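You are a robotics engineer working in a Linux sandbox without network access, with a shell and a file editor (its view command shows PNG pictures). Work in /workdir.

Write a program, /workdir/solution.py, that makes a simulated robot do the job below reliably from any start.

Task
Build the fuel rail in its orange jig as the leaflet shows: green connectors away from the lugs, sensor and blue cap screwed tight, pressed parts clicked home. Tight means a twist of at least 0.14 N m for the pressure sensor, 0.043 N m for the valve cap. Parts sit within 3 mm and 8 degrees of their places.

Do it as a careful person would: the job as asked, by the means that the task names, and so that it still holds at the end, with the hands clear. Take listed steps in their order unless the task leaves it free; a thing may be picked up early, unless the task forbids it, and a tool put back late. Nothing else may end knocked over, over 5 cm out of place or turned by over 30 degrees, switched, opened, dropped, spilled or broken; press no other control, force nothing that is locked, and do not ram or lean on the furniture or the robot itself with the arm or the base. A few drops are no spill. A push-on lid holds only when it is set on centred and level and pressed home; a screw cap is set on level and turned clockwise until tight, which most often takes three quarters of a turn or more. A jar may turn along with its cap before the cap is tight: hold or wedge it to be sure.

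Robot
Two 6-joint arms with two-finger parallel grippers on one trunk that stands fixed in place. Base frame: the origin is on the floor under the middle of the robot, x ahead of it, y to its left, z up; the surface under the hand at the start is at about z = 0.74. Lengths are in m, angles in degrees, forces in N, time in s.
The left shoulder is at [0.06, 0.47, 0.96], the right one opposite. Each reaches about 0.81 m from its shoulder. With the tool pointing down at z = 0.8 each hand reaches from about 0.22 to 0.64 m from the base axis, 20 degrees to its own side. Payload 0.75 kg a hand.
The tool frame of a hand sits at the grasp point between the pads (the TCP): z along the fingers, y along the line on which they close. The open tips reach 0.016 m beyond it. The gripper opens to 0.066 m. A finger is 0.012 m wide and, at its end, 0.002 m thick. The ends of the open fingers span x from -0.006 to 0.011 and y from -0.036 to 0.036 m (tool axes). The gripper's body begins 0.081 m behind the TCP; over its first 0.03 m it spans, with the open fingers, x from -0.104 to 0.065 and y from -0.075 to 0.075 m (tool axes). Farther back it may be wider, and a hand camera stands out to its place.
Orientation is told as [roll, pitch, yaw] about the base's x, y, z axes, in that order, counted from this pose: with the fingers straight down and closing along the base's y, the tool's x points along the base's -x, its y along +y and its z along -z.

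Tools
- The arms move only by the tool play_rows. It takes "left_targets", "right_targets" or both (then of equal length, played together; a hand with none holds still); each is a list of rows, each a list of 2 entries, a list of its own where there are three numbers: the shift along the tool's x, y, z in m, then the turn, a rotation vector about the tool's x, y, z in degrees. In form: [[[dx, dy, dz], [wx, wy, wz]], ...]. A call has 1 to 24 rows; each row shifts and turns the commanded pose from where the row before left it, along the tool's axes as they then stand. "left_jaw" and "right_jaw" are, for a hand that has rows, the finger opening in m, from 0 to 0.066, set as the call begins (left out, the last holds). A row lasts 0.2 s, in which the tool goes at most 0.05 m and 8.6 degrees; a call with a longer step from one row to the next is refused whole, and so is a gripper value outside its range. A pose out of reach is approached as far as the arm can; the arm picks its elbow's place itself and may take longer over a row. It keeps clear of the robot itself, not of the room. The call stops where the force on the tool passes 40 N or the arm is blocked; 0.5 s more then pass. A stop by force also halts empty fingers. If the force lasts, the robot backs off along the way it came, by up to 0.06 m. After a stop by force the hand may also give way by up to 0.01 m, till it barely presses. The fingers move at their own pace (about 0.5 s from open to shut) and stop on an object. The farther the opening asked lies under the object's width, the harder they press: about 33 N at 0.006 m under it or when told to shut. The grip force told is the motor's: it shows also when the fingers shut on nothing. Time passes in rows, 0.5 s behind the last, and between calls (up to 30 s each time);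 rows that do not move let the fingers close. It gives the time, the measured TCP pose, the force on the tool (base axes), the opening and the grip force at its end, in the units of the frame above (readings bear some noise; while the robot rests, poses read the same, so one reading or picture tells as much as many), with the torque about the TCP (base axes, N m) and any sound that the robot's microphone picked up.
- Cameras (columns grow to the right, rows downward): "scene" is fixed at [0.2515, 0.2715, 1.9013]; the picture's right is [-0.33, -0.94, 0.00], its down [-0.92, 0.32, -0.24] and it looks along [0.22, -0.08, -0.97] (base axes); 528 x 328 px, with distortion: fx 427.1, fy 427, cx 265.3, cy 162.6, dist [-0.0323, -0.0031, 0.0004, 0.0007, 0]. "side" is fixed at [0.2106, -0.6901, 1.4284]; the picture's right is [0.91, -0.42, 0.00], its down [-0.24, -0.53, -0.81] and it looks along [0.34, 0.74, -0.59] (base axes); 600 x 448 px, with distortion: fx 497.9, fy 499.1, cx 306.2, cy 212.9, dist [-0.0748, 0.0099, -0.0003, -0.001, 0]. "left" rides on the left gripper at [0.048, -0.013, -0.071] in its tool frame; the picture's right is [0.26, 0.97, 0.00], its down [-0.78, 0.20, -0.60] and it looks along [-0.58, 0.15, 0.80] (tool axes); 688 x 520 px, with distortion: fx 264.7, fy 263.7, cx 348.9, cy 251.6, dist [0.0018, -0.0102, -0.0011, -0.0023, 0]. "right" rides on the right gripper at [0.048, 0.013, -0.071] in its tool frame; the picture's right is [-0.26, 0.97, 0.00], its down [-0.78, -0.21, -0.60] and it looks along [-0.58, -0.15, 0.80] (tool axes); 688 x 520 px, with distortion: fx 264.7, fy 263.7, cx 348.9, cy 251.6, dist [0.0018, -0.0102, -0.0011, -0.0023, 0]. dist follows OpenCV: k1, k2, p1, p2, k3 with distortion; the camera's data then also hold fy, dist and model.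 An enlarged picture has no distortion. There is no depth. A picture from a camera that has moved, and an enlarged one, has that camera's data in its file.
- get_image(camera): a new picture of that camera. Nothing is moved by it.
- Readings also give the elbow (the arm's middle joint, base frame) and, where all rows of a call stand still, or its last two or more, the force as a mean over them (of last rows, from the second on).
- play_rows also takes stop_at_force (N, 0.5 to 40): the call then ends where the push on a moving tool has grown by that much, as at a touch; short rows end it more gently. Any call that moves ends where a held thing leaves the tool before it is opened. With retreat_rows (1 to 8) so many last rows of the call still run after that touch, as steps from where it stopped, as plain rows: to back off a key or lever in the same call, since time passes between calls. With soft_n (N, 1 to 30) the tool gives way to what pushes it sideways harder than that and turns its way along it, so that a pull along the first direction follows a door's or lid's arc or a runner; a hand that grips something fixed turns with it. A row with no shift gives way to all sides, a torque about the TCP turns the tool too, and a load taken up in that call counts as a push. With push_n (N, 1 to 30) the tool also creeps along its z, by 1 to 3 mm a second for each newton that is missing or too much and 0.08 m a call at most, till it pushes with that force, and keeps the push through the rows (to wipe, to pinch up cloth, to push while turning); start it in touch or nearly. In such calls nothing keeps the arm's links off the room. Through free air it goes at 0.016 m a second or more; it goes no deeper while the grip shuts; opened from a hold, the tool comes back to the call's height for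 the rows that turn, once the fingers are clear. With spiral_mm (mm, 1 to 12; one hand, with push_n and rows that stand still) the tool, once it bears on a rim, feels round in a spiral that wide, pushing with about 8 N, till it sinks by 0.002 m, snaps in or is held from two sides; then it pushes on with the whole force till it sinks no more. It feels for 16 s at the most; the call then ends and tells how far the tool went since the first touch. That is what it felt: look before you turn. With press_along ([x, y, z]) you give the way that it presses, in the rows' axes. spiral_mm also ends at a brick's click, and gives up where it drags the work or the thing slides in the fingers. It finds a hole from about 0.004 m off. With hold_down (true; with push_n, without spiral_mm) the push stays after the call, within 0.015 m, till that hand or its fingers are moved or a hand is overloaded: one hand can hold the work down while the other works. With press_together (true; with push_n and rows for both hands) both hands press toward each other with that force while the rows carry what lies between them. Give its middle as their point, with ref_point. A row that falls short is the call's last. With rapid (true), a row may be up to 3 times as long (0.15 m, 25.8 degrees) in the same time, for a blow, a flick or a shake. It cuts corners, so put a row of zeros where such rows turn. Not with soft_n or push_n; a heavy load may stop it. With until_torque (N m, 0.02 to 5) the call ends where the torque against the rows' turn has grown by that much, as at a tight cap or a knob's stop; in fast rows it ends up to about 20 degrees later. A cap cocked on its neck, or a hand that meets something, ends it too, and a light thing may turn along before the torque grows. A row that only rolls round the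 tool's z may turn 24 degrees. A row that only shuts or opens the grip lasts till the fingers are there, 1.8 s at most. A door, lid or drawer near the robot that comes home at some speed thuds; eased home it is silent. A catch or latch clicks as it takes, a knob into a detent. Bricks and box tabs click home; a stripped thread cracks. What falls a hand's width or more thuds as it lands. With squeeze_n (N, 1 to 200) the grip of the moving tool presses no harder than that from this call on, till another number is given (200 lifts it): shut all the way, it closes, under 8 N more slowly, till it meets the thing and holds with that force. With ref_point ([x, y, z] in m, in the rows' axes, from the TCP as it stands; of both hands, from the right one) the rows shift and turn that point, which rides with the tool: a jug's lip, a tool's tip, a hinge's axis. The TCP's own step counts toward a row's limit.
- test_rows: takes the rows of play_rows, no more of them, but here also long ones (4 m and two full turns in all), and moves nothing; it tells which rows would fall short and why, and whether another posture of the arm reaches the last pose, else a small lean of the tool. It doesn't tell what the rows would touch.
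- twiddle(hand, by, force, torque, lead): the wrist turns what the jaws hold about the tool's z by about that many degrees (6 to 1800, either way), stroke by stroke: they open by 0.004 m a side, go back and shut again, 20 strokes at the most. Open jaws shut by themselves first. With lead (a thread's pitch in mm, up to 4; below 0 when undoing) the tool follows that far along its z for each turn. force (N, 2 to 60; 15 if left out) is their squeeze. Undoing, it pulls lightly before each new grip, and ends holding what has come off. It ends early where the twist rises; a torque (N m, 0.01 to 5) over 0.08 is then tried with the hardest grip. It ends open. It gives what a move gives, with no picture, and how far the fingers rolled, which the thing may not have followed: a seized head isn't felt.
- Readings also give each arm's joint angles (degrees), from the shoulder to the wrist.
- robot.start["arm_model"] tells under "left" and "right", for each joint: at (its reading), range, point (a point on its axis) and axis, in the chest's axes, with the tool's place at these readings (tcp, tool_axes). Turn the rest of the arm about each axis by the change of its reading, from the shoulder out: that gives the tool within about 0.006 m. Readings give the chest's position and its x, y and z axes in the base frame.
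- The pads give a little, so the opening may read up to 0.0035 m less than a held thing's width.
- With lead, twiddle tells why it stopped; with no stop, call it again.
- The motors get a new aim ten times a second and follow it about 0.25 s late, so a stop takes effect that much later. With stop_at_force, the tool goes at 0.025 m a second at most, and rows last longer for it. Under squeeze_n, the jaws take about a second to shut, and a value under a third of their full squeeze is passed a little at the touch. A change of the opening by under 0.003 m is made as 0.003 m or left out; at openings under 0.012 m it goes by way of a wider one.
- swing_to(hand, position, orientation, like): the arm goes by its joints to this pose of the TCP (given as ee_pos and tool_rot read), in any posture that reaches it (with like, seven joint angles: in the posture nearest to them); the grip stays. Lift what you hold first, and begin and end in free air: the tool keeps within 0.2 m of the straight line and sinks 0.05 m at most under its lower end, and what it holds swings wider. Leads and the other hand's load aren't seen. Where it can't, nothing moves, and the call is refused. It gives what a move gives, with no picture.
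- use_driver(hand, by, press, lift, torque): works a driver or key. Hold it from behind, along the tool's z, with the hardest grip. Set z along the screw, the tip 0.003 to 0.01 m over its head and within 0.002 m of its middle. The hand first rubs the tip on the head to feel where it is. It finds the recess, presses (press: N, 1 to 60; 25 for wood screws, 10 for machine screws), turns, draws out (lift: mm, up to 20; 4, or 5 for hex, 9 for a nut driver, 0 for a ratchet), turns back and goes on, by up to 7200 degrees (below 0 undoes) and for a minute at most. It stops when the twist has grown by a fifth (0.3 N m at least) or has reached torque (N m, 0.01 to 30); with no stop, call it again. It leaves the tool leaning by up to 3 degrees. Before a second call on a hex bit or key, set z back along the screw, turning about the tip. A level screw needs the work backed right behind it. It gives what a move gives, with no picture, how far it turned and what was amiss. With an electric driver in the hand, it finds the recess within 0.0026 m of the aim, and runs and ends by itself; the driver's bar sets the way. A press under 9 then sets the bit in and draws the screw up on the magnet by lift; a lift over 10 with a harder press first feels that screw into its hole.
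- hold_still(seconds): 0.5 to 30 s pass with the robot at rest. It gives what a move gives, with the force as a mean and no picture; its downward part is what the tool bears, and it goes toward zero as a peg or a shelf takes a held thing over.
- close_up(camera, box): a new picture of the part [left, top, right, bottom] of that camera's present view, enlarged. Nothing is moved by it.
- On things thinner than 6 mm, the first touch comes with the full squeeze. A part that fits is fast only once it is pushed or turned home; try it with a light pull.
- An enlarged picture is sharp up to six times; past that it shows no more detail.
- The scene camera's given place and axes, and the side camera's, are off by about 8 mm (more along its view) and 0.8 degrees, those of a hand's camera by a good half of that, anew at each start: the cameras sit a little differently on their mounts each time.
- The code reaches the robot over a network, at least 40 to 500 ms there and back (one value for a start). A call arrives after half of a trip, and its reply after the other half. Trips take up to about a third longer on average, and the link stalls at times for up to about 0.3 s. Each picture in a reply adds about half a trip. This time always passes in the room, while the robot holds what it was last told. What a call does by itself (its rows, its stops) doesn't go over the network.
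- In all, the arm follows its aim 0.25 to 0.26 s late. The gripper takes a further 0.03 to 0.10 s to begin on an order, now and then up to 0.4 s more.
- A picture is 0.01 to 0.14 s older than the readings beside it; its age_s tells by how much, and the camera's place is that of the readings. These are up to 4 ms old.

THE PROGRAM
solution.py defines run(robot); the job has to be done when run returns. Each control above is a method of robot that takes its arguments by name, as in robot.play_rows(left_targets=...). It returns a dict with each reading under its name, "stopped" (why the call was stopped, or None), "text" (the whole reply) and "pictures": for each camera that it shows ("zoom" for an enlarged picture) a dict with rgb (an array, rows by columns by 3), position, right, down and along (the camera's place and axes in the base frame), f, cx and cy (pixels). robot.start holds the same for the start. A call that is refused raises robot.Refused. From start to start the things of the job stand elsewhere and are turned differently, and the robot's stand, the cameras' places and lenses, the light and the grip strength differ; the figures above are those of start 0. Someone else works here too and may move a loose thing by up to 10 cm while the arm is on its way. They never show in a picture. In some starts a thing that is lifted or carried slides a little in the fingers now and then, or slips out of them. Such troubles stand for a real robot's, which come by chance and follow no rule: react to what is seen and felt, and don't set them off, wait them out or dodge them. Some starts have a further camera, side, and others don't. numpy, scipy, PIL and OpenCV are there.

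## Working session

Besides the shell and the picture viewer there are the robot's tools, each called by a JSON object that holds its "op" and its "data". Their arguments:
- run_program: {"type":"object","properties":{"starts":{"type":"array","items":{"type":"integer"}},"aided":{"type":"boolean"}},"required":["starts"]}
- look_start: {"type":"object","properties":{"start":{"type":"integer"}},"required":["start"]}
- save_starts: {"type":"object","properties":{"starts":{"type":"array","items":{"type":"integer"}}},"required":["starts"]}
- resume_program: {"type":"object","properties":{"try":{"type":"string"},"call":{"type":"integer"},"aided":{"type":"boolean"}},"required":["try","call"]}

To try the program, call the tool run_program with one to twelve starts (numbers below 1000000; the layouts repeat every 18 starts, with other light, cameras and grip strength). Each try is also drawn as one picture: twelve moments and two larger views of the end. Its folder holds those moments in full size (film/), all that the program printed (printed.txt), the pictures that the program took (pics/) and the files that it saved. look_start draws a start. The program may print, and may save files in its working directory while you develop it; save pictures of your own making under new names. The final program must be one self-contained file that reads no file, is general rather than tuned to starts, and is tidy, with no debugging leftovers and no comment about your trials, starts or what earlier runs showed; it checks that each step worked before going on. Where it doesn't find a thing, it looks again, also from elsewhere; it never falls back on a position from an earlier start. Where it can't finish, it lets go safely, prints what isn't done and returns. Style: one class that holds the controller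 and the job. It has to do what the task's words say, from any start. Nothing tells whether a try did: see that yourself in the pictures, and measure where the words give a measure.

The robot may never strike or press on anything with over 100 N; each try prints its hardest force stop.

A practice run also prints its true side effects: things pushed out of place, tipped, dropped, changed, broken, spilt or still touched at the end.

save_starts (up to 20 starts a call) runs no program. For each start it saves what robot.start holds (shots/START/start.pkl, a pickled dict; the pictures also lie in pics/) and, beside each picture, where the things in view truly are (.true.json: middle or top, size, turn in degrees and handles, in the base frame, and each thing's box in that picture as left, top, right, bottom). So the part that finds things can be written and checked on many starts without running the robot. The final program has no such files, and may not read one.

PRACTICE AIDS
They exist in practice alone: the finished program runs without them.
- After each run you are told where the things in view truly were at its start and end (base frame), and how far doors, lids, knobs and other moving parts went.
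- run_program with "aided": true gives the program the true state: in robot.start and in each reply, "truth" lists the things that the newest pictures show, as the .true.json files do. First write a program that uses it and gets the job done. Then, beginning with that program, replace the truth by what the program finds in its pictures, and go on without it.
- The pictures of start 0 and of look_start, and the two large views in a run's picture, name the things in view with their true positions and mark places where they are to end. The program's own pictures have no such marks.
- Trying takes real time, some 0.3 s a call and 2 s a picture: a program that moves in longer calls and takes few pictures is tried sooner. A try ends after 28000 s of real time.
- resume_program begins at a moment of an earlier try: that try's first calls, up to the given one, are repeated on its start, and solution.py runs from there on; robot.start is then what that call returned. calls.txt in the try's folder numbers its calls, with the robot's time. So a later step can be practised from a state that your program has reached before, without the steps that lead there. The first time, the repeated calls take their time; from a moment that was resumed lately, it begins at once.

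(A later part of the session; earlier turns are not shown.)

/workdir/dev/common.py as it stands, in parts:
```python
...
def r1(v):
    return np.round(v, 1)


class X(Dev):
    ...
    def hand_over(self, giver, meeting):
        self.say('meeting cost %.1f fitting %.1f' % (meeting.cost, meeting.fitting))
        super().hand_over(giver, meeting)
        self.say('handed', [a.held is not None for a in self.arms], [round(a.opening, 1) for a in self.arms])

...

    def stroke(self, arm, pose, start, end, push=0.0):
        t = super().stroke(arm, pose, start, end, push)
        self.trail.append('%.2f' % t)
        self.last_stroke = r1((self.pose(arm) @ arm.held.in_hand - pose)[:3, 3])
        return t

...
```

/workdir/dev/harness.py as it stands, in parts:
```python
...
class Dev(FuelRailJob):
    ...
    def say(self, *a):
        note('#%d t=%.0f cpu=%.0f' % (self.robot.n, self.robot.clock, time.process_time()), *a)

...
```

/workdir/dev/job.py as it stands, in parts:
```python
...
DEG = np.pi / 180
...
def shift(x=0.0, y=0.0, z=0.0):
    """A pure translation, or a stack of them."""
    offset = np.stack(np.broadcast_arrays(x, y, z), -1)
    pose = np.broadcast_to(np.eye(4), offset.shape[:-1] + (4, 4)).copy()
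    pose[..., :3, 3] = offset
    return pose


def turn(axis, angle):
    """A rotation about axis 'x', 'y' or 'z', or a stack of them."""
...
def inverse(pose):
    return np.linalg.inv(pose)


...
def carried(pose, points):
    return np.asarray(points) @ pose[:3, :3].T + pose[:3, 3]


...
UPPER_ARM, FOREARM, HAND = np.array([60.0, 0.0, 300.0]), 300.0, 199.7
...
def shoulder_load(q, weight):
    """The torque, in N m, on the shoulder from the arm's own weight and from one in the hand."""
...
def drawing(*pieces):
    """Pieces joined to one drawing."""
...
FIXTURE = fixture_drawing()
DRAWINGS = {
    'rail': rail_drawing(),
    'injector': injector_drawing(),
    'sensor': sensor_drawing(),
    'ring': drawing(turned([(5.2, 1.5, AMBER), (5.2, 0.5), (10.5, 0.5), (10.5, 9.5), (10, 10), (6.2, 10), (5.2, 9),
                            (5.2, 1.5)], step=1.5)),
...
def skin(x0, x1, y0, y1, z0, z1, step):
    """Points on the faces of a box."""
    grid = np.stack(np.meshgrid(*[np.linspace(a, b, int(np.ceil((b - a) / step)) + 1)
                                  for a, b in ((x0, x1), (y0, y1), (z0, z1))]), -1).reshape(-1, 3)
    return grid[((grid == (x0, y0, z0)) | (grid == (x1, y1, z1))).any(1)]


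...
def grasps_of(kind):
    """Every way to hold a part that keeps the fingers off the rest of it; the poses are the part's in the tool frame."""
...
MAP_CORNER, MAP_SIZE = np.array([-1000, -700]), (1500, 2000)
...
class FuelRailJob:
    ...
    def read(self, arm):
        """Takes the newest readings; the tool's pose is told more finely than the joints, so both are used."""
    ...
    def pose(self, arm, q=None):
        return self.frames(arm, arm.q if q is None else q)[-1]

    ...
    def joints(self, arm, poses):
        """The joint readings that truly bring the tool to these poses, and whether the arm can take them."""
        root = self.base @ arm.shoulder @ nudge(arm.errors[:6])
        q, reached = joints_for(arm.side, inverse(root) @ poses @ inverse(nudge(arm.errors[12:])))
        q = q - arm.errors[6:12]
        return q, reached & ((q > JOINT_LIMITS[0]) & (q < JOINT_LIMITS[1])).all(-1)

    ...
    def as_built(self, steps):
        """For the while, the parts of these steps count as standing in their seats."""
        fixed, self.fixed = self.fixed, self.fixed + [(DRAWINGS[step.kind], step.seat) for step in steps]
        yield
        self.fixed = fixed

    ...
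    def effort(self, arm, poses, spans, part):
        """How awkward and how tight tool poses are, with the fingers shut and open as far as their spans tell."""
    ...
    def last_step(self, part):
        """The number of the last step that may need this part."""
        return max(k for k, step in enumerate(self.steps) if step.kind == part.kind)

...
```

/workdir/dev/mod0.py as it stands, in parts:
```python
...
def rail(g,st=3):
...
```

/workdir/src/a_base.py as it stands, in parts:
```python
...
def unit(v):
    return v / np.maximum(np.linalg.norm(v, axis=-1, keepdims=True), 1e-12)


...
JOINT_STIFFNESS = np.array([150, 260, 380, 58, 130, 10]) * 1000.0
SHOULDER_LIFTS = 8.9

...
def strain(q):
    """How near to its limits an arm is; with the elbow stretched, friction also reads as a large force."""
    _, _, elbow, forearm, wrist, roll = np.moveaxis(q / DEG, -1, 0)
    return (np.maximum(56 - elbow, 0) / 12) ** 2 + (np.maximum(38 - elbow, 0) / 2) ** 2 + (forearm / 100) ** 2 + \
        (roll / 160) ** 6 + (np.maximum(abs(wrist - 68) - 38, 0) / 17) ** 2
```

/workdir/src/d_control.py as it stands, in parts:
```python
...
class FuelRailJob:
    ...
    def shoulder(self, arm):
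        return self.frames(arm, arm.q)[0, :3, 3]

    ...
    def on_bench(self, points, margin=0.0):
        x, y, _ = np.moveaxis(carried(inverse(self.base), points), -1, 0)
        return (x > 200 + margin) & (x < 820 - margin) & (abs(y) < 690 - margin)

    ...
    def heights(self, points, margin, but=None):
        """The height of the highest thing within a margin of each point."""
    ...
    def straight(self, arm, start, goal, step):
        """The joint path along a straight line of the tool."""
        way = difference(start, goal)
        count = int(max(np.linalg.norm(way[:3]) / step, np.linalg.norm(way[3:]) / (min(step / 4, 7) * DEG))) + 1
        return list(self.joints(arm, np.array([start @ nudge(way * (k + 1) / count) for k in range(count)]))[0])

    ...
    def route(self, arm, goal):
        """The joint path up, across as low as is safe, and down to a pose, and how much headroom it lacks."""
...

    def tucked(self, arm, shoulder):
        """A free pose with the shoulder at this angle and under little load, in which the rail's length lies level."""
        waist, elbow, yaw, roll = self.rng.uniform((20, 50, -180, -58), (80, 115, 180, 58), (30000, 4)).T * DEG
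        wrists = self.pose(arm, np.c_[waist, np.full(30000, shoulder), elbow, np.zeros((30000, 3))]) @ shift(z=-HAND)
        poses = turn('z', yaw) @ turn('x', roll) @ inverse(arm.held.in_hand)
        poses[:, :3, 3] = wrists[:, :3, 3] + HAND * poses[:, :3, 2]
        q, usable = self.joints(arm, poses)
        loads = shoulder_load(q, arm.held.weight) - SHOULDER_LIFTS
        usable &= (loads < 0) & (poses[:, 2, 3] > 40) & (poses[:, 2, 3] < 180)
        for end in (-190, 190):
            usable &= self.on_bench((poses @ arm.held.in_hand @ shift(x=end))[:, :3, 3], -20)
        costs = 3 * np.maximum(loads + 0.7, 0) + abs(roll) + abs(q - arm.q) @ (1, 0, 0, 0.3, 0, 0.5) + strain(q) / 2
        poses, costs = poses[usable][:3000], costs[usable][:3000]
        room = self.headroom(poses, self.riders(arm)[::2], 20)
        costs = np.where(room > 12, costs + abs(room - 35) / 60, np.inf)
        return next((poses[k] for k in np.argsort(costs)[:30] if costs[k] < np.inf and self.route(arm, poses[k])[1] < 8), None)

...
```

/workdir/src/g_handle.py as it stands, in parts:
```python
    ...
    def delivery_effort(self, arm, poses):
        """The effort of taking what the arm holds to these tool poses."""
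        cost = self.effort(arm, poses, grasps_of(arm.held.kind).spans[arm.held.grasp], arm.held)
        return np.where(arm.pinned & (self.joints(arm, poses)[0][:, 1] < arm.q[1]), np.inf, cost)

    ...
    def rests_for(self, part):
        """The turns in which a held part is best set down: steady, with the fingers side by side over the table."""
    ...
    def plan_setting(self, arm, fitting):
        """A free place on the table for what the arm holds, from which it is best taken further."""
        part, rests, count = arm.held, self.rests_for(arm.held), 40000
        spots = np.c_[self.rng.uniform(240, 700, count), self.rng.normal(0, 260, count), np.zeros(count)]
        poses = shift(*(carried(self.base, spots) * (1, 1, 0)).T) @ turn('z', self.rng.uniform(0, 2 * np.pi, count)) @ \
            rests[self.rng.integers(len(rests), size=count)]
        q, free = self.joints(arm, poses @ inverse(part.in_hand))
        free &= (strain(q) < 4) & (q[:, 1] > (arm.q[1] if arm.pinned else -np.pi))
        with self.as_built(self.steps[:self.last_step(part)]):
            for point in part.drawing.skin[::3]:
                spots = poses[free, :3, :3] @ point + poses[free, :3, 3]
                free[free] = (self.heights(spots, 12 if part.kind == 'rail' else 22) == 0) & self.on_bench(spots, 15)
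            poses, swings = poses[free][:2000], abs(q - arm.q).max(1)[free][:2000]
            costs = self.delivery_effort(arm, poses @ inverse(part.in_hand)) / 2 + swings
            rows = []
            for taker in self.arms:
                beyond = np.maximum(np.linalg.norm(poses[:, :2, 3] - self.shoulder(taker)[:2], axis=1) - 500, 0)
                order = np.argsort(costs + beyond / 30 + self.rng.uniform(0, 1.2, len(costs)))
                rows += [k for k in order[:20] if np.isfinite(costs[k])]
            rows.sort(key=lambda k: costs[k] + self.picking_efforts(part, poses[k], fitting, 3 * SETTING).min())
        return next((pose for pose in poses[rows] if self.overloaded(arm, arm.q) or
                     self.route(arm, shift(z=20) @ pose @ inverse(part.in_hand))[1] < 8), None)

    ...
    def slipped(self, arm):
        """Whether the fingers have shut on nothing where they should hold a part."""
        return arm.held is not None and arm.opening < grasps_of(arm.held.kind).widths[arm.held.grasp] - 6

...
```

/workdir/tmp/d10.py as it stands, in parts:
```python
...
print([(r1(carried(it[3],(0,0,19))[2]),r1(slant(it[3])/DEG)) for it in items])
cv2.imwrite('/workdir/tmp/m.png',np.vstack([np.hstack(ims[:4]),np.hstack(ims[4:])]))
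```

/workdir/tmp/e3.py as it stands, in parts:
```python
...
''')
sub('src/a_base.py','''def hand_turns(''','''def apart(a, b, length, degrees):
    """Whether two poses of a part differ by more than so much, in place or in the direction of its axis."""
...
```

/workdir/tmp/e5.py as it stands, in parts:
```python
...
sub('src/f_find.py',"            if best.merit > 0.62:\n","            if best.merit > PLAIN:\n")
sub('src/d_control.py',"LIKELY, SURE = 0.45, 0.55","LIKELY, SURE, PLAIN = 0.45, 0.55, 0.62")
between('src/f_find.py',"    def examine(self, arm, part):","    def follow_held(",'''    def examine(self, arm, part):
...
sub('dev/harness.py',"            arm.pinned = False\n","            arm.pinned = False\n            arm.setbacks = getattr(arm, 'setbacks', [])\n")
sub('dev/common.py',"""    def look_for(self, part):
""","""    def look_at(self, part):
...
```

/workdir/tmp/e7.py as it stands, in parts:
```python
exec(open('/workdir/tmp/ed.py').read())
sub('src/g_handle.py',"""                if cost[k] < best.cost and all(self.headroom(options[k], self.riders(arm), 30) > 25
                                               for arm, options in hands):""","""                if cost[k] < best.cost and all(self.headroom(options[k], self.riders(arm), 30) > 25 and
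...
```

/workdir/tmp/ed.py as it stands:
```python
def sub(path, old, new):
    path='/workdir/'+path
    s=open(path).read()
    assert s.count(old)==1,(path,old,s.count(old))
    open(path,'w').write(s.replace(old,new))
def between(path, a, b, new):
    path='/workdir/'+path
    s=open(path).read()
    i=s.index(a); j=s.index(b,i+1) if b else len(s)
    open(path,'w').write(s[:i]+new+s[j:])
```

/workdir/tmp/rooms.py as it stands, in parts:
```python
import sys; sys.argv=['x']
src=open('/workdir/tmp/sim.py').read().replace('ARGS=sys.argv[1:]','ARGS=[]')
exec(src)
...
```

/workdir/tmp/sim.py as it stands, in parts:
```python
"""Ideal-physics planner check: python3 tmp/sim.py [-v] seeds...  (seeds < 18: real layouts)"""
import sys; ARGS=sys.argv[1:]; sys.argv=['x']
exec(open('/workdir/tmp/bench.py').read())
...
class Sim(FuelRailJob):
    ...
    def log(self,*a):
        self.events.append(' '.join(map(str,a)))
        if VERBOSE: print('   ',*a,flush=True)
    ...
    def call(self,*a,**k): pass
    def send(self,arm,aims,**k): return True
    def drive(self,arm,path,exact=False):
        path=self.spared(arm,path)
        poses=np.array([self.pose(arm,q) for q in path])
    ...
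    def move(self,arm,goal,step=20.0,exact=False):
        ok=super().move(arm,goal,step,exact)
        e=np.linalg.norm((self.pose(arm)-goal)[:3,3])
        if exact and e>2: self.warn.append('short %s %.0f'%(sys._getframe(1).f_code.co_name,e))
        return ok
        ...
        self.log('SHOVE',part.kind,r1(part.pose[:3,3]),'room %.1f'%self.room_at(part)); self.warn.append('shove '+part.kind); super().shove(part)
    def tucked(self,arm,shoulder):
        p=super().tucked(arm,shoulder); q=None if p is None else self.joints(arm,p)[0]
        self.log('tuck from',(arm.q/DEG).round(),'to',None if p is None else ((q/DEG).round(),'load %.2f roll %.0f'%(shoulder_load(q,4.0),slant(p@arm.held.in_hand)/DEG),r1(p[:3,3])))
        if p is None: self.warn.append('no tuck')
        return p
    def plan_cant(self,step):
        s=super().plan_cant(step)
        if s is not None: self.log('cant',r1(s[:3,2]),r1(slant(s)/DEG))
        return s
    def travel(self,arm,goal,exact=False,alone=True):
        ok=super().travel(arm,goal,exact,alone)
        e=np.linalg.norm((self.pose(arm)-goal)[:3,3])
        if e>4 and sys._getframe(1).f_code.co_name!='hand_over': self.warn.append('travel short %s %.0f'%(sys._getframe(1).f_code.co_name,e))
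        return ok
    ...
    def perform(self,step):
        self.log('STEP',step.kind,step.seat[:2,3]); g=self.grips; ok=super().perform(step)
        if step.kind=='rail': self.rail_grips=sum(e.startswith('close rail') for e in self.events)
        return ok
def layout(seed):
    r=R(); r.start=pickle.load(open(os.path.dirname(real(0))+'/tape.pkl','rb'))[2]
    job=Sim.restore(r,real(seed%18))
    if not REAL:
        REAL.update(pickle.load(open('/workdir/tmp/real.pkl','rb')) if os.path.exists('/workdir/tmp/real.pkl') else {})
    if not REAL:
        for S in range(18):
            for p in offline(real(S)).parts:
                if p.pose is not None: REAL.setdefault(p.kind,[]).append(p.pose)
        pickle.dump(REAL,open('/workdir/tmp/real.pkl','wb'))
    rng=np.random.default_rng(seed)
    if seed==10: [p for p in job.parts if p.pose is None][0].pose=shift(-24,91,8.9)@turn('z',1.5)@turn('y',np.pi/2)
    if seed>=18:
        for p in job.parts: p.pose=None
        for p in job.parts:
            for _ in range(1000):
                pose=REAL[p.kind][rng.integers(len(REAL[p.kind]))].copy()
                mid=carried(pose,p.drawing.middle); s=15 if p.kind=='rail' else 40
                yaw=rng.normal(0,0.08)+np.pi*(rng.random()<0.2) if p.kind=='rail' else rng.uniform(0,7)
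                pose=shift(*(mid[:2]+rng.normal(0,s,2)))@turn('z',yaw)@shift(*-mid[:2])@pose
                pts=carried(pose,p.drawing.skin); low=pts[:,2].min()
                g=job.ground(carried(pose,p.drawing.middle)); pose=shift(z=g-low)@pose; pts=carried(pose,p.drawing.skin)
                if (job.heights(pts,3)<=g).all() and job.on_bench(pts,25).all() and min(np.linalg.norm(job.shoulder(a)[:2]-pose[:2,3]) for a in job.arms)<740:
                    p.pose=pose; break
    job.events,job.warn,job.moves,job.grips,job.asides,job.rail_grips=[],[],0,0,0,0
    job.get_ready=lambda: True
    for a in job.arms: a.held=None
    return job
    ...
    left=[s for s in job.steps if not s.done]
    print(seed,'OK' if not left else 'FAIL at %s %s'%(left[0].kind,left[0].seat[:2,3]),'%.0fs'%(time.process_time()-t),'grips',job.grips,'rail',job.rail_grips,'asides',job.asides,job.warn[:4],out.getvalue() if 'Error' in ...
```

```bash
cd /workdir; cat > tmp/tuck1.py <<'E'
import sys; sys.argv=['x']
exec(open('/workdir/tmp/sim.py').read().replace('ARGS=sys.argv[1:]','ARGS=[]'))
rng=np.random.default_rng(0)
for S in (1,8,11,0,12):
    job=layout(S); rail=job.parts[0]; g=grasps_of('rail')
    for arm in job.arms:
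        poses=rail.pose@inverse(g.poses)
        with job.as_built([]):
            keep=job.parts; job.parts=[rail]; c=job.effort(arm,poses,g.spans,rail)+g.drawbacks; job.parts=keep
        q=job.joints(arm,poses)[0]
        if not np.isfinite(c).any(): continue
        print('layout',S,arm.name,'rail base',r1(carried(inverse(job.base),rail.pose[:3,3])))
        for lean in (15,20,25,30,35,40,45,50):
            rows=np.flatnonzero((abs(abs(g.leans)/DEG-lean)<1)&np.isfinite(c))
            if not len(rows): continue
            k=rows[np.argmin(q[rows,1])]
            out=[]
            n=60000
            elbow,yaw,roll=rng.uniform((40,-180,-40),(115,180,40),(n,3)).T*DEG
            wr=job.pose(arm,np.c_[np.full(n,50*DEG),np.full(n,q[k,1]),elbow,np.zeros((n,3))])@shift(z=-HAND)
            P=turn('z',yaw)@turn('x',roll)@inverse(g.poses[k]); P[:,:3,3]=wr[:,:3,3]+HAND*P[:,:3,2]
            qq,u=job.joints(arm,P); L=shoulder_load(qq,4.0); z=(P@g.poses[k])[:,2,3]
            for rm in (2,10,20,30):
                ok=u&(abs(roll)<rm*DEG)&(z>25)
                j=np.argmin(np.where(ok,L,99)); out.append('%d: %.2f q%s'%(rm,L[j],(qq[j,2:]/DEG).round()))
            print('  lean',lean,'cost %.1f'%c[k],'q',(q[k]/DEG).round(),'load %.2f'%shoulder_load(q[k],4.0),' | '.join(out))
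E
python3 tmp/tuck1.py
```

```text
layout 1 right rail base [ 584.7 -109.8  739.9]
  lean 20 cost 11.8 q [ 33.  62.  45.   6.  55. 158.] load 10.75 2: 9.09 q[  88.   46.    9. -136.] | 10: 9.80 q[ 40.   3. 107. -10.] | 20: 9.58 q[ 44.  -2. 111. -27.] | 30: 9.35 q[ 49.  13. 114. -14.]
  lean 25 cost 7.5 q [ 33.  58.  54.   9.  45. 154.] load 10.58 2: 9.61 q[ 48.  -4. 101. -12.] | 10: 9.44 q[ 51.  -1. 104. -15.] | 20: 9.17 q[ 55.  -1. 110. -24.] | 30: 8.85 q[ 61.  -4. 113. -34.]
  lean 30 cost 5.7 q [ 32.  55.  62.  14.  36. 149.] load 10.42 2: 9.32 q[ 55.  -5. 102. -11.] | 10: 9.12 q[ 58.   9. 104.   0.] | 20: 8.82 q[ 63.  -5. 109. -27.] | 30: 8.48 q[ 69.   7. 112. -20.]
  lean 35 cost 4.3 q [35. 53. 67. -0. 26. -3.] load 10.33 2: 9.01 q[ 62. -12. 101. 160.] | 10: 8.76 q[ 65. -12. 105. 156.] | 20: 8.41 q[ 71.  -5. 109. 162.] | 30: 7.98 q[ 78.   1. 111. 164.]
  lean 40 cost 4.8 q [35. 52. 73.  0. 17. -4.] load 10.19 2: 8.75 q[ 66. -14. 102. 159.] | 10: 8.43 q[ 71.  -7. 107. 164.] | 20: 8.05 q[ 78.  -6. 109. 161.] | 30: 7.55 q[ 86.  -3. 110. 160.]
  lean 45 cost 5.8 q [  40.   52.   77.  -62.   17. -108.] load 10.07 2: 8.51 q[ 71.  10. 104.  10.] | 10: 8.19 q[ 75.  -6. 108. -10.] | 20: 7.65 q[ 84.   2. 109.  -6.] | 30: 6.96 q[ 96. -15. 106. -18.]
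  lean 50 cost 11.3 q [ 44.  55.  73. -75.  32. -83.] load 10.18 2: 8.63 q[ 66.   5. 111.   3.] | 10: 8.28 q[ 72.   1. 113.  -1.] | 20: 7.74 q[ 82.   6. 113.   2.] | 30: 7.00 q[ 94.  12. 111.   4.]
layout 8 left rail base [565.5  73.7 739.9]
  lean 20 cost 22.8 q [  40.   67.   35.   -4.   61. -164.] load 10.97 2: 9.70 q[ 61.  12.  59. 108.] | 10: 9.70 q[ 61.  12.  59. 108.] | 20: 9.70 q[ 61.  12.  59. 108.] | 30: 9.44 q[ 42.   7. 122.  -6.]
  lean 25 cost 11.4 q [  40.   61.   47.   -6.   49. -162.] load 10.79 2: 9.76 q[ 42.  -4. 106.  -8.] | 10: 9.55 q[ 45.  -0. 110.  -6.] | 20: 9.31 q[ 49.   3. 115.  -6.] | 30: 9.00 q[ 56.  -9. 117. -24.]
  lean 30 cost 7.8 q [  40.   58.   56.   -9.   39. -159.] load 10.62 2: 9.43 q[ 51.   1. 105.   4.] | 10: 9.22 q[ 54.  -1. 109.  -5.] | 20: 8.91 q[ 59.  -0. 114.  -9.] | 30: 8.58 q[ 65.   4. 116.  -8.]
  lean 35 cost 6.7 q [  40.   55.   63.  -14.   29. -154.] load 10.47 2: 9.13 q[ 57.   3. 106.   7.] | 10: 8.93 q[ 60.   2. 110.  -0.] | 20: 8.56 q[ 67.  11. 112.   3.] | 30: 8.12 q[ 75.  12. 113.  -2.]
  lean 40 cost 12.5 q [ 37.  54.  69.  16.  20. 164.] load 10.34 2: 8.87 q[ 63.   3. 106.   9.] | 10: 8.60 q[ 67.   4. 108.  -0.] | 20: 8.33 q[ 72.   4. 111.  -8.] | 30: 7.87 q[ 80.   5. 113. -14.]
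  lean 45 cost 5.7 q [ 37.  53.  72.  28.  14. -28.] load 10.31 2: 8.67 q[ 67. -13. 107. 167.] | 10: 8.52 q[ 68. -10. 112. 165.] | 20: 8.15 q[ 75.  -3. 112. 167.] | 30: 7.65 q[ 84.   6. 112. 168.]
  lean 50 cost 7.8 q [ 32.  55.  71.  71.  24. -83.] load 10.33 2: 8.68 q[ 66. -15. 110. 166.] | 10: 8.51 q[ 68.  -9. 113. 166.] | 20: 8.25 q[ 73.  -7. 114. 161.] | 30: 7.80 q[ 81.  -5. 115. 153.]
layout 8 right rail base [565.5  73.7 739.9]
  lean 45 cost 21.0 q [45. 68. 41.  0. 27.  2.] load 11.38 2: 7.19 q[ 115.  173.   34. -123.] | 10: 7.19 q[ 115.  173.   34. -123.] | 20: 9.46 q[ 43. -30. 119. 134.] | 30: 9.23 q[ 51. -39. 117. 123.]
  lean 50 cost 17.6 q [45. 66. 49.  0. 16.  2.] load 11.27 2: 9.47 q[  43.   18.  120. -158.] | 10: 9.36 q[  46.   23.  120. -159.] | 20: 9.12 q[ 52. -28. 121. 139.] | 30: 8.89 q[ 58. -35. 122. 130.]
layout 11 left rail base [594.4   3.5 740.1]
  lean 25 cost 27.0 q [ 39.  68.  34.   6.  52. 157.] load 11.18 2: 8.30 q[ 74.  -4.  80. -39.] | 10: 8.30 q[ 74.  -4.  80. -39.] | 20: 8.30 q[ 74.  -4.  80. -39.] | 30: 8.30 q[ 74.  -4.  80. -39.]
  lean 30 cost 13.2 q [ 39.  63.  46.  10.  41. 154.] load 11.00 2: 9.81 q[ 40.  -1. 106.  -5.] | 10: 9.68 q[ 42.   2. 109. -12.] | 20: 9.49 q[ 46. -11. 112. -42.] | 30: 9.23 q[ 50.  -2. 115. -38.]
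  lean 35 cost 9.7 q [ 38.  60.  54.  16.  31. 148.] load 10.85 2: 9.52 q[ 49.   6. 105.   6.] | 10: 9.38 q[ 51.  -8. 108. -27.] | 20: 9.17 q[ 54. -10. 111. -37.] | 30: 8.93 q[ 59. -16. 114. -51.]
  lean 40 cost 7.4 q [41. 58. 59. -4. 21. -1.] load 10.78 2: 9.24 q[ 55. -12. 105. 160.] | 10: 9.04 q[ 58.  -7. 109. 160.] | 20: 8.74 q[ 63.  -9. 112. 151.] | 30: 8.36 q[ 71. -11. 113. 145.]
  lean 45 cost 7.4 q [41. 56. 65. -6. 12.  1.] load 10.65 2: 9.00 q[ 59. -10. 109. 165.] | 10: 8.72 q[ 65.  -4. 110. 164.] | 20: 8.38 q[ 71.  -2. 112. 160.] | 30: 8.04 q[ 76. -10. 114. 147.]
  lean 50 cost 8.2 q [ 37.  57.  68.  60.  14. -76.] load 10.58 2: 8.85 q[ 62. -13. 110. 161.] | 10: 8.72 q[ 63.  -3. 114. 165.] | 20: 8.37 q[ 71.  -8. 113. 151.] | 30: 8.06 q[ 76.  14. 112. 160.]
layout 11 right rail base [594.4   3.5 740.1]
  lean 40 cost 22.0 q [ 41.  67.  41.  10.  33. 167.] load 11.30 2: 9.88 q[ 50. -25.  81. -19.] | 10: 9.88 q[ 50. -25.  81. -19.] | 20: 9.42 q[ 42. -20. 122. -36.] | 30: 9.25 q[ 49.  35. 118.  15.]
  lean 45 cost 17.5 q [ 45.  66.  45. -15.  26.  24.] load 11.26 2: 9.56 q[ 40. -14. 119. 165.] | 10: 9.45 q[  42.   10.  121. -168.] | 20: 9.20 q[ 50. -30. 119. 143.] | 30: 9.05 q[  56.   39.  117. -155.]
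  lean 50 cost 16.0 q [ 45.  64.  52. -27.  17.  35.] load 11.15 2: 9.34 q[  45.   11.  121. -164.] | 10: 9.16 q[ 51. -21. 120. 157.] | 20: 8.87 q[ 58. -25. 121. 151.] | 30: 8.50 q[  66.   31.  121. -167.]
layout 0 left rail base [643.9  69.3 739.8]
  lean 30 cost 19.8 q [ 33.  66.  38.   8.  46. 158.] load 11.17 2: 7.65 q[107. 151.  23.   7.] | 10: 7.65 q[107. 151.  23.   7.] | 20: 9.76 q[ 39. -29. 111. -60.] | 30: 9.36 q[ 44. -12. 121. -39.]
  lean 35 cost 13.3 q [ 32.  63.  48.  13.  35. 153.] load 11.02 2: 9.62 q[ 43.  -1. 111.  -4.] | 10: 9.46 q[ 45.  -5. 114. -18.] | 20: 9.25 q[ 50. -15. 116. -37.] | 30: 8.95 q[ 56.  -2. 120. -26.]
  lean 40 cost 9.4 q [35. 60. 55. -6. 25.  3.] load 10.93 2: 9.39 q[  50.   10.  110. -167.] | 10: 9.16 q[ 54. -14. 113. 156.] | 20: 8.85 q[ 59.  -6. 118. 162.] | 30: 8.43 q[ 67.   0. 119. 164.]
  lean 45 cost 9.1 q [36. 58. 61. -9. 15.  6.] load 10.81 2: 9.16 q[ 55. -11. 111. 166.] | 10: 8.86 q[ 60.  -6. 114. 167.] | 20: 8.57 q[ 65.  -2. 118. 166.] | 30: 8.07 q[ 75.  -7. 117. 159.]
  lean 50 cost 9.6 q [ 31.  59.  64.  54.  15. -68.] load 10.74 2: 8.99 q[ 58. -13. 113. 164.] | 10: 8.77 q[ 62. -12. 115. 159.] | 20: 8.50 q[ 66.   2. 119. 166.] | 30: 8.03 q[ 76.  13. 117. 167.]
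layout 12 left rail base [575.8 -37.2 739.4]
  lean 50 cost 27.2 q [43. 70. 40.  4. 22. -6.] load 11.45 2: 9.13 q[ 49. -15. 120. 148.] | 10: 9.13 q[ 49. -15. 120. 148.] | 20: 9.45 q[ 44. -38. 120. 120.] | 30: 9.21 q[ 50. -44. 120. 114.]
layout 12 right rail base [575.8 -37.2 739.4]
  lean 25 cost 18.5 q [  44.   66.   39.  -13.   49. -165.] load 11.10 2: 7.08 q[108.  50.  13.  98.] | 10: 7.08 q[108.  50.  13.  98.] | 20: 9.63 q[ 40.  -4. 115.  -9.] | 30: 9.39 q[ 44.  -2. 120. -11.]
  lean 30 cost 11.4 q [  44.   61.   49.  -16.   38. -163.] load 10.93 2: 9.75 q[ 43. -12. 105.  -9.] | 10: 9.56 q[ 46.  -0. 108.   5.] | 20: 9.31 q[ 52.  14. 107.  15.] | 30: 8.91 q[ 58. -10. 116. -18.]
  lean 35 cost 8.9 q [  44.   58.   57.  -21.   28. -158.] load 10.78 2: 9.43 q[ 51. -11. 105.  -6.] | 10: 9.24 q[ 55.   8. 106.  14.] | 20: 8.95 q[ 59.  -9. 111. -12.] | 30: 8.51 q[ 67.   3. 113.  -5.]
  lean 40 cost 8.3 q [ 41.  56.  64.   6.  18. 163.] load 10.62 2: 9.12 q[ 58.  -8. 105.  -2.] | 10: 8.95 q[ 60.  -5. 107.  -5.] | 20: 8.59 q[ 67.  -1. 109.  -9.] | 30: 8.21 q[ 74.   7. 110.  -9.]
  lean 45 cost 7.2 q [ 44.  56.  67. -38.  13.  39.] load 10.59 2: 9.00 q[ 61. -18. 105. 167.] | 10: 8.81 q[ 64. -21. 108. 161.] | 20: 8.35 q[ 72. -14. 112. 165.] | 30: 7.90 q[ 81. -28. 110. 152.]
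  lean 50 cost 8.3 q [ 36.  57.  66.  59.  21. -81.] load 10.55 2: 8.99 q[  59.    4.  109. -163.] | 10: 8.83 q[ 63. -18. 110. 162.] | 20: 8.58 q[ 67. -20. 113. 150.] | 30: 8.17 q[ 74.  -4. 115. 156.]
```

```bash
cd /workdir; cat > tmp/e8.py <<'E'
exec(open('/workdir/tmp/ed.py').read())
between('src/d_control.py',"    def tucked(self, arm, shoulder):","    def travel(self",'''    def resting_places(self, arm, count):
        """Random poses on the table for what the arm holds, and the arm's joints at each."""
        part, rests = arm.held, self.rests_for(arm.held)
        spots = np.c_[self.rng.uniform(240, 700, count), self.rng.normal(0, 260, count), np.zeros(count)]
        poses = shift(*(carried(self.base, spots) * (1, 1, 0)).T) @ turn('z', self.rng.uniform(0, 2 * np.pi, count)) @ \\
            rests[self.rng.integers(len(rests), size=count)]
        q, usable = self.joints(arm, poses @ inverse(part.in_hand))
        return poses[usable], q[usable]

    def vacant(self, part, poses, margin):
        """At which of these poses a part has the bare table under it, with a margin round it."""
        free = np.ones(len(poses), bool)
        for point in part.drawing.skin[::3]:
            spots = poses[free, :3, :3] @ point + poses[free, :3, 3]
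            free[free] = (self.heights(spots, margin) == 0) & self.on_bench(spots, margin - 7)
        return free

    def plan_lane(self, arm):
        """The first and last tool pose of a free lane along which the rail can be drawn in over the table."""
        part, to_tool = arm.held, inverse(arm.held.in_hand)
        poses, q = self.resting_places(arm, 100000)
        poses = poses[q[:, 1] > arm.q[1]]
        poses = np.repeat(poses[self.vacant(part, poses, 10)][:1000], 20, axis=0)
        ways = unit((self.shoulder(arm) - poses[:, :3, 3]) * (1, 1, 0) + self.rng.normal(0, (250, 250, 0), (len(poses), 3)))
        lengths = self.rng.uniform(20, 160, len(poses))
        lanes = shift(*np.moveaxis(np.linspace(0, ways * lengths[:, None], 6), -1, 0)) @ poses
        (first, last), usable = self.joints(arm, lanes[[0, -1]] @ to_tool)
        costs = lengths / 80 + abs(first - arm.q).max(1) + 8 * np.maximum(shoulder_load(last, part.weight) - EASY_LOAD, 0)
        free = usable.all(0) & (last[:, 1] < arm.q[1] - 3 * DEG)
        for stage in lanes[1:]:
            free[free] = self.vacant(part, stage[free], 10)
        rows = np.flatnonzero(free)[np.argsort(costs[free])[:300]]
        lanes = lanes[[0, -1]][:, rows] @ to_tool
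        costs = costs[rows] + (self.delivery_effort(arm, lanes[0]) + self.delivery_effort(arm, lanes[1])) / 4
        return next((lanes[:, k] for k in np.argsort(costs)[:40]
                     if costs[k] < np.inf and self.route(arm, shift(z=20) @ lanes[0, k])[1] < 8), None)

    def relieve(self, arm):
        """Swings the rail away from the back of the bench, and lets the table bear it while the shoulder is raised."""
        self.drive(arm, self.route(arm, self.pose(arm, np.r_[max(arm.q[0], 56 * DEG), arm.q[1:]]))[0])
        lane = None if self.slipped(arm) else self.plan_lane(arm)
        if lane is not None and self.drive(arm, self.route(arm, shift(z=20) @ lane[0])[0]) and self.move(arm, lane[0], 5):
            path = self.straight(arm, lane[0], lane[1], 6)
            self.send(arm, self.aims(arm, path + path[-1:], arm.held.weight)[0])
            self.move(arm, shift(z=30) @ self.pose(arm), 8)

''')
sub('src/a_base.py',"SHOULDER_LIFTS = 8.9","SHOULDER_LIFTS, EASY_LOAD = 8.9, 8.3")
between('src/g_handle.py',"        part, rests, count = arm.held, self.rests_for(arm.held), 40000","            poses, swings = poses[free]","""        part, (poses, q) = arm.held, self.resting_places(arm, 40000)
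        free = (strain(q) < 4) & (q[:, 1] > (arm.q[1] if arm.pinned else -np.pi))
        with self.as_built(self.steps[:self.last_step(part)]):
            free[free] = self.vacant(part, poses[free], 12 if part.kind == 'rail' else 22)
""")
between('dev/common.py',"    def tucked(self","    def stroke(self",'''    def plan_lane(self, arm):
        lane = super().plan_lane(arm)
        if lane is None:
            self.say('  NO LANE from', (arm.q / DEG).round(1))
        else:
            q = self.joints(arm, lane)[0]
            self.say('  lane from', (arm.q / DEG).round(1), 'via', (q / DEG).round().tolist(), 'load', shoulder_load(q, 4.0).round(2), r1(lane[:, :3, 3]).tolist())
        return lane

''')
between('tmp/sim.py',"    def tucked(self","    def plan_cant",'''    def plan_lane(self,arm):
        lane=super().plan_lane(arm)
        if lane is None: self.warn.append('no lane')
        else:
            q=self.joints(arm,lane)[0]; self.lanes.append('%s %s-%s L%.0f load %.2f'%(arm.name,(q[0]/DEG).round(),lane[0,:2,3].round(),np.linalg.norm(lane[0,:3,3]-lane[1,:3,3]),shoulder_load(q[1],4.0))); self.log('lane',self.lanes[-1])
        return lane
''')
sub('tmp/sim.py',"    def send(self,arm,aims,**k): return True","""    def send(self,arm,aims,**k): return True
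    def aims(self,arm,path,push=0.0):
        arm.q=path[-1]; return path,0""")
sub('tmp/sim.py',"    job.get_ready=lambda: True\n","    job.get_ready=lambda: True; job.lanes=[]\n    if '-r' in ARGS: job.perform=lambda step,f=job.perform: f(step) and False\n")
sub('tmp/sim.py',"job.warn[:4],","job.warn[:4],job.lanes,")
E
python3 tmp/e8.py; python3 build.py; python3 tmp/sim.py -r 0 1 2 3 4 5 6 7 8 > /tmp/simA.txt 2>&1 & cd /workdir; sleep 2; python3 tmp/sim.py -r 9 10 11 12 13 14 15 16 17 > /tmp/simB.txt 2>&1; wait; cat /tmp/simA.txt /tmp/simB.txt
```

```text
0 FAIL at inlet cap [179.   0.] 30s grips 3 rail 2 asides 1 ['no lane', 'no lane', 'no lane', 'no lane'] [] 
1 FAIL at inlet cap [179.   0.] 6s grips 1 rail 1 asides 0 [] ['right [ -18.   54.   65.   30.   81. -130.]-[425.  47.] L64 load 8.23'] 
2 FAIL at inlet cap [179.   0.] 16s grips 3 rail 1 asides 2 [] [] 
3 FAIL at inlet cap [179.   0.] 22s grips 3 rail 2 asides 1 ['no lane', 'no lane', 'no lane', 'no lane'] [] 
4 FAIL at inlet cap [179.   0.] 4s grips 1 rail 1 asides 0 [] ['right [ 71.  52.  64. -20.  52.  64.]-[-213. -145.] L98 load 8.21'] 
5 FAIL at inlet cap [179.   0.] 16s grips 2 rail 1 asides 1 ['shove ring'] ['left [  44.   55.   67.   23.   95. -152.]-[ -25. -197.] L35 load 8.27'] 
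6 FAIL at inlet cap [179.   0.] 44s grips 3 rail 2 asides 1 ['no lane', 'no lane', 'no lane', 'no lane'] ['right [ -19.   49.   68.    8.   75. -148.]-[453.  78.] L55 load 8.28'] 
7 FAIL at inlet cap [179.   0.] 4s grips 1 rail 1 asides 0 [] ['right [  48.   52.   67.   13.   87. -155.]-[  54. -131.] L50 load 8.13'] 
8 FAIL at inlet cap [179.   0.] 13s grips 3 rail 1 asides 2 ['limit relieve [ -12.   55.   39.   12.  127. -158.]'] ['left [ -12.   56.   63.   10.  102. -163.]-[-472.   16.] L33 load 8.40'] 
9 FAIL at inlet cap [179.   0.] 20s grips 3 rail 1 asides 2 [] ['left [ 71.  59.  58. -47.  43.  76.]-[ 191. -128.] L152 load 8.19'] 
10 FAIL at inlet cap [179.   0.] 40s grips 5 rail 2 asides 3 ['no lane', 'no lane', 'no lane', 'no lane'] [] 
11 FAIL at rail [0. 0.] 213s grips 1 rail 1 asides 0 ['no lane', 'no lane', 'no lane', 'no lane'] [] 
12 FAIL at inlet cap [179.   0.] 23s grips 3 rail 2 asides 1 ['no lane', 'no lane', 'no lane', 'no lane'] [] 
13 FAIL at inlet cap [179.   0.] 17s grips 2 rail 2 asides 0 [] ['right [ 74.  60.  53. -13.  36.  29.]-[-329. -194.] L120 load 8.82'] 
14 FAIL at rail [0. 0.] 103s grips 10 rail 9 asides 1 ['shove injector', 'no lane', 'no lane', 'no lane'] ['right [28. 56. 58.  0. 43. -7.]-[-31. 114.] L77 load 9.43', 'right [26. 50. 68. -1. 43. -5.]-[11. 91.] L33 load 9.60', 'right [27. 51. 66. -7. 45. 13.]-[ 8. 96.] L34 load 9.56', 'right [23. 50. 68.  1. 44. -9.]-[ 39. 106.] L21 load 9.56', 'right [26. 56. 55. -5. 56.  9.]-[ 12. 105.] L54 load 9.61'] 
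15 FAIL at inlet cap [179.   0.] 14s grips 2 rail 1 asides 1 ['shove injector'] ['left [  49.   56.   61.   30.   90. -138.]-[ 100. -162.] L69 load 8.43'] 
16 FAIL at inlet cap [179.   0.] 8s grips 2 rail 1 asides 1 [] ['right [  52.   50.   67.   19.   75. -135.]-[-157. -139.] L59 load 8.27'] 
17 FAIL at inlet cap [179.   0.] 3s grips 1 rail 1 asides 0 [] ['right [61. 53. 60. -2. 59. 23.]-[-188. -112.] L113 load 8.26'] 
```

```bash
cd /workdir; cat > tmp/lane1.py <<'E'
import sys; sys.argv=['x']
exec(open('/workdir/tmp/sim.py').read().replace('ARGS=sys.argv[1:]','ARGS=[]'))
class Stop(Exception): pass
import copy
for S in range(18):
    job=layout(S)
    def grab(arm): 
        st={k:v for k,v in job.__dict__.items() if not callable(v) and k not in ('robot','maps','reading')}
        pickle.dump((st,job.arms.index(arm)),open('/workdir/tmp/lane%d.pkl'%S,'wb')); raise Stop
    job.plan_lane=grab
    try: job.perform(job.steps[0]); print(S,'no relief needed')
    except Stop: print(S,'saved',flush=True)
E
python3 tmp/lane1.py 2>&1 | tr '\n' ' '
cat > tmp/lane2.py <<'E'
import sys; A=sys.argv[1:]; sys.argv=['x']
exec(open('/workdir/tmp/sim.py').read().replace('ARGS=sys.argv[1:]','ARGS=[]'))
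def load(S):
    st,k=pickle.load(open('/workdir/tmp/lane%d.pkl'%S,'rb')); job=Sim.__new__(Sim); job.__dict__.update(st); job.maps={}
    for p in job.parts: p.drawing=DRAWINGS[p.kind]
    job.fixed=[(FIXTURE,np.eye(4))]
    return job,job.arms[k]
def draw(job,extra=()):
    job.heights(np.zeros((1,3)),0); h=list(job.maps.values())[-1][0]
    im=cv2.cvtColor(np.uint8(np.minimum(h*4.0+(h>0)*50,255)),cv2.COLOR_GRAY2BGR)
    for pose,col in extra:
        for p in carried(pose,DRAWINGS['rail'].skin): cv2.circle(im,tuple(np.int32(p[:2]-MAP_CORNER)),1,col)
    for a in job.arms: cv2.circle(im,tuple(np.int32(job.shoulder(a)[:2]-MAP_CORNER)),8,(0,0,255))
    return im[1100:280:-1,150:1750]
if A:
  ims=[]
  for S in map(int,A):
    job,arm=load(S); self=job; part=arm.held
    poses, q = self.resting_places(arm, 100000)
    a=poses[q[:,1]>arm.q[1]]; v=a[self.vacant(part,a,10)]; v5=a[self.vacant(part,a,4)]
    print(S,arm.name,(arm.q/DEG).round(),len(poses),len(a),len(v),len(v5))
    ims.append(draw(job,[(p,(0,255,0)) for p in v[:15]]))
  cv2.imwrite('/tmp/m.png',cv2.resize(np.vstack([np.hstack(ims[k:k+2]) for k in range(0,len(ims),2)]),None,fx=0.45,fy=0.45,interpolation=cv2.INTER_AREA))
E
python3 tmp/lane2.py 0 3 6 10 11 12 14 13
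```

```text
0 saved 1 saved 2 no relief needed 3 saved 4 saved 5 saved 6 saved 7 saved 8 saved 9 saved 10 saved 11 saved 12 saved 13 saved 14 saved 15 saved 16 saved 17 saved 0 left [ 56.  61.  50. -33.  29.  41.] 31499 4904 124 205
3 right [ 56.  54.  56.   8.  41. -11.] 35933 8469 53 126
6 right [56. 48. 65. -0. 52. -3.] 36164 12266 220 342
10 right [ 56.  56.  57.   8.  29. -12.] 33847 7686 49 106
11 left [ 56.  60.  49. -24.  33.  30.] 33505 4978 190 251
12 right [ 56.  60.  48. -17.  36.  18.] 31946 4938 48 96
14 right [56. 53. 58. -1. 46. -4.] 32046 8677 97 171
13 right [56. 51. 64.  7. 31. -3.] 34478 11205 315 471
```

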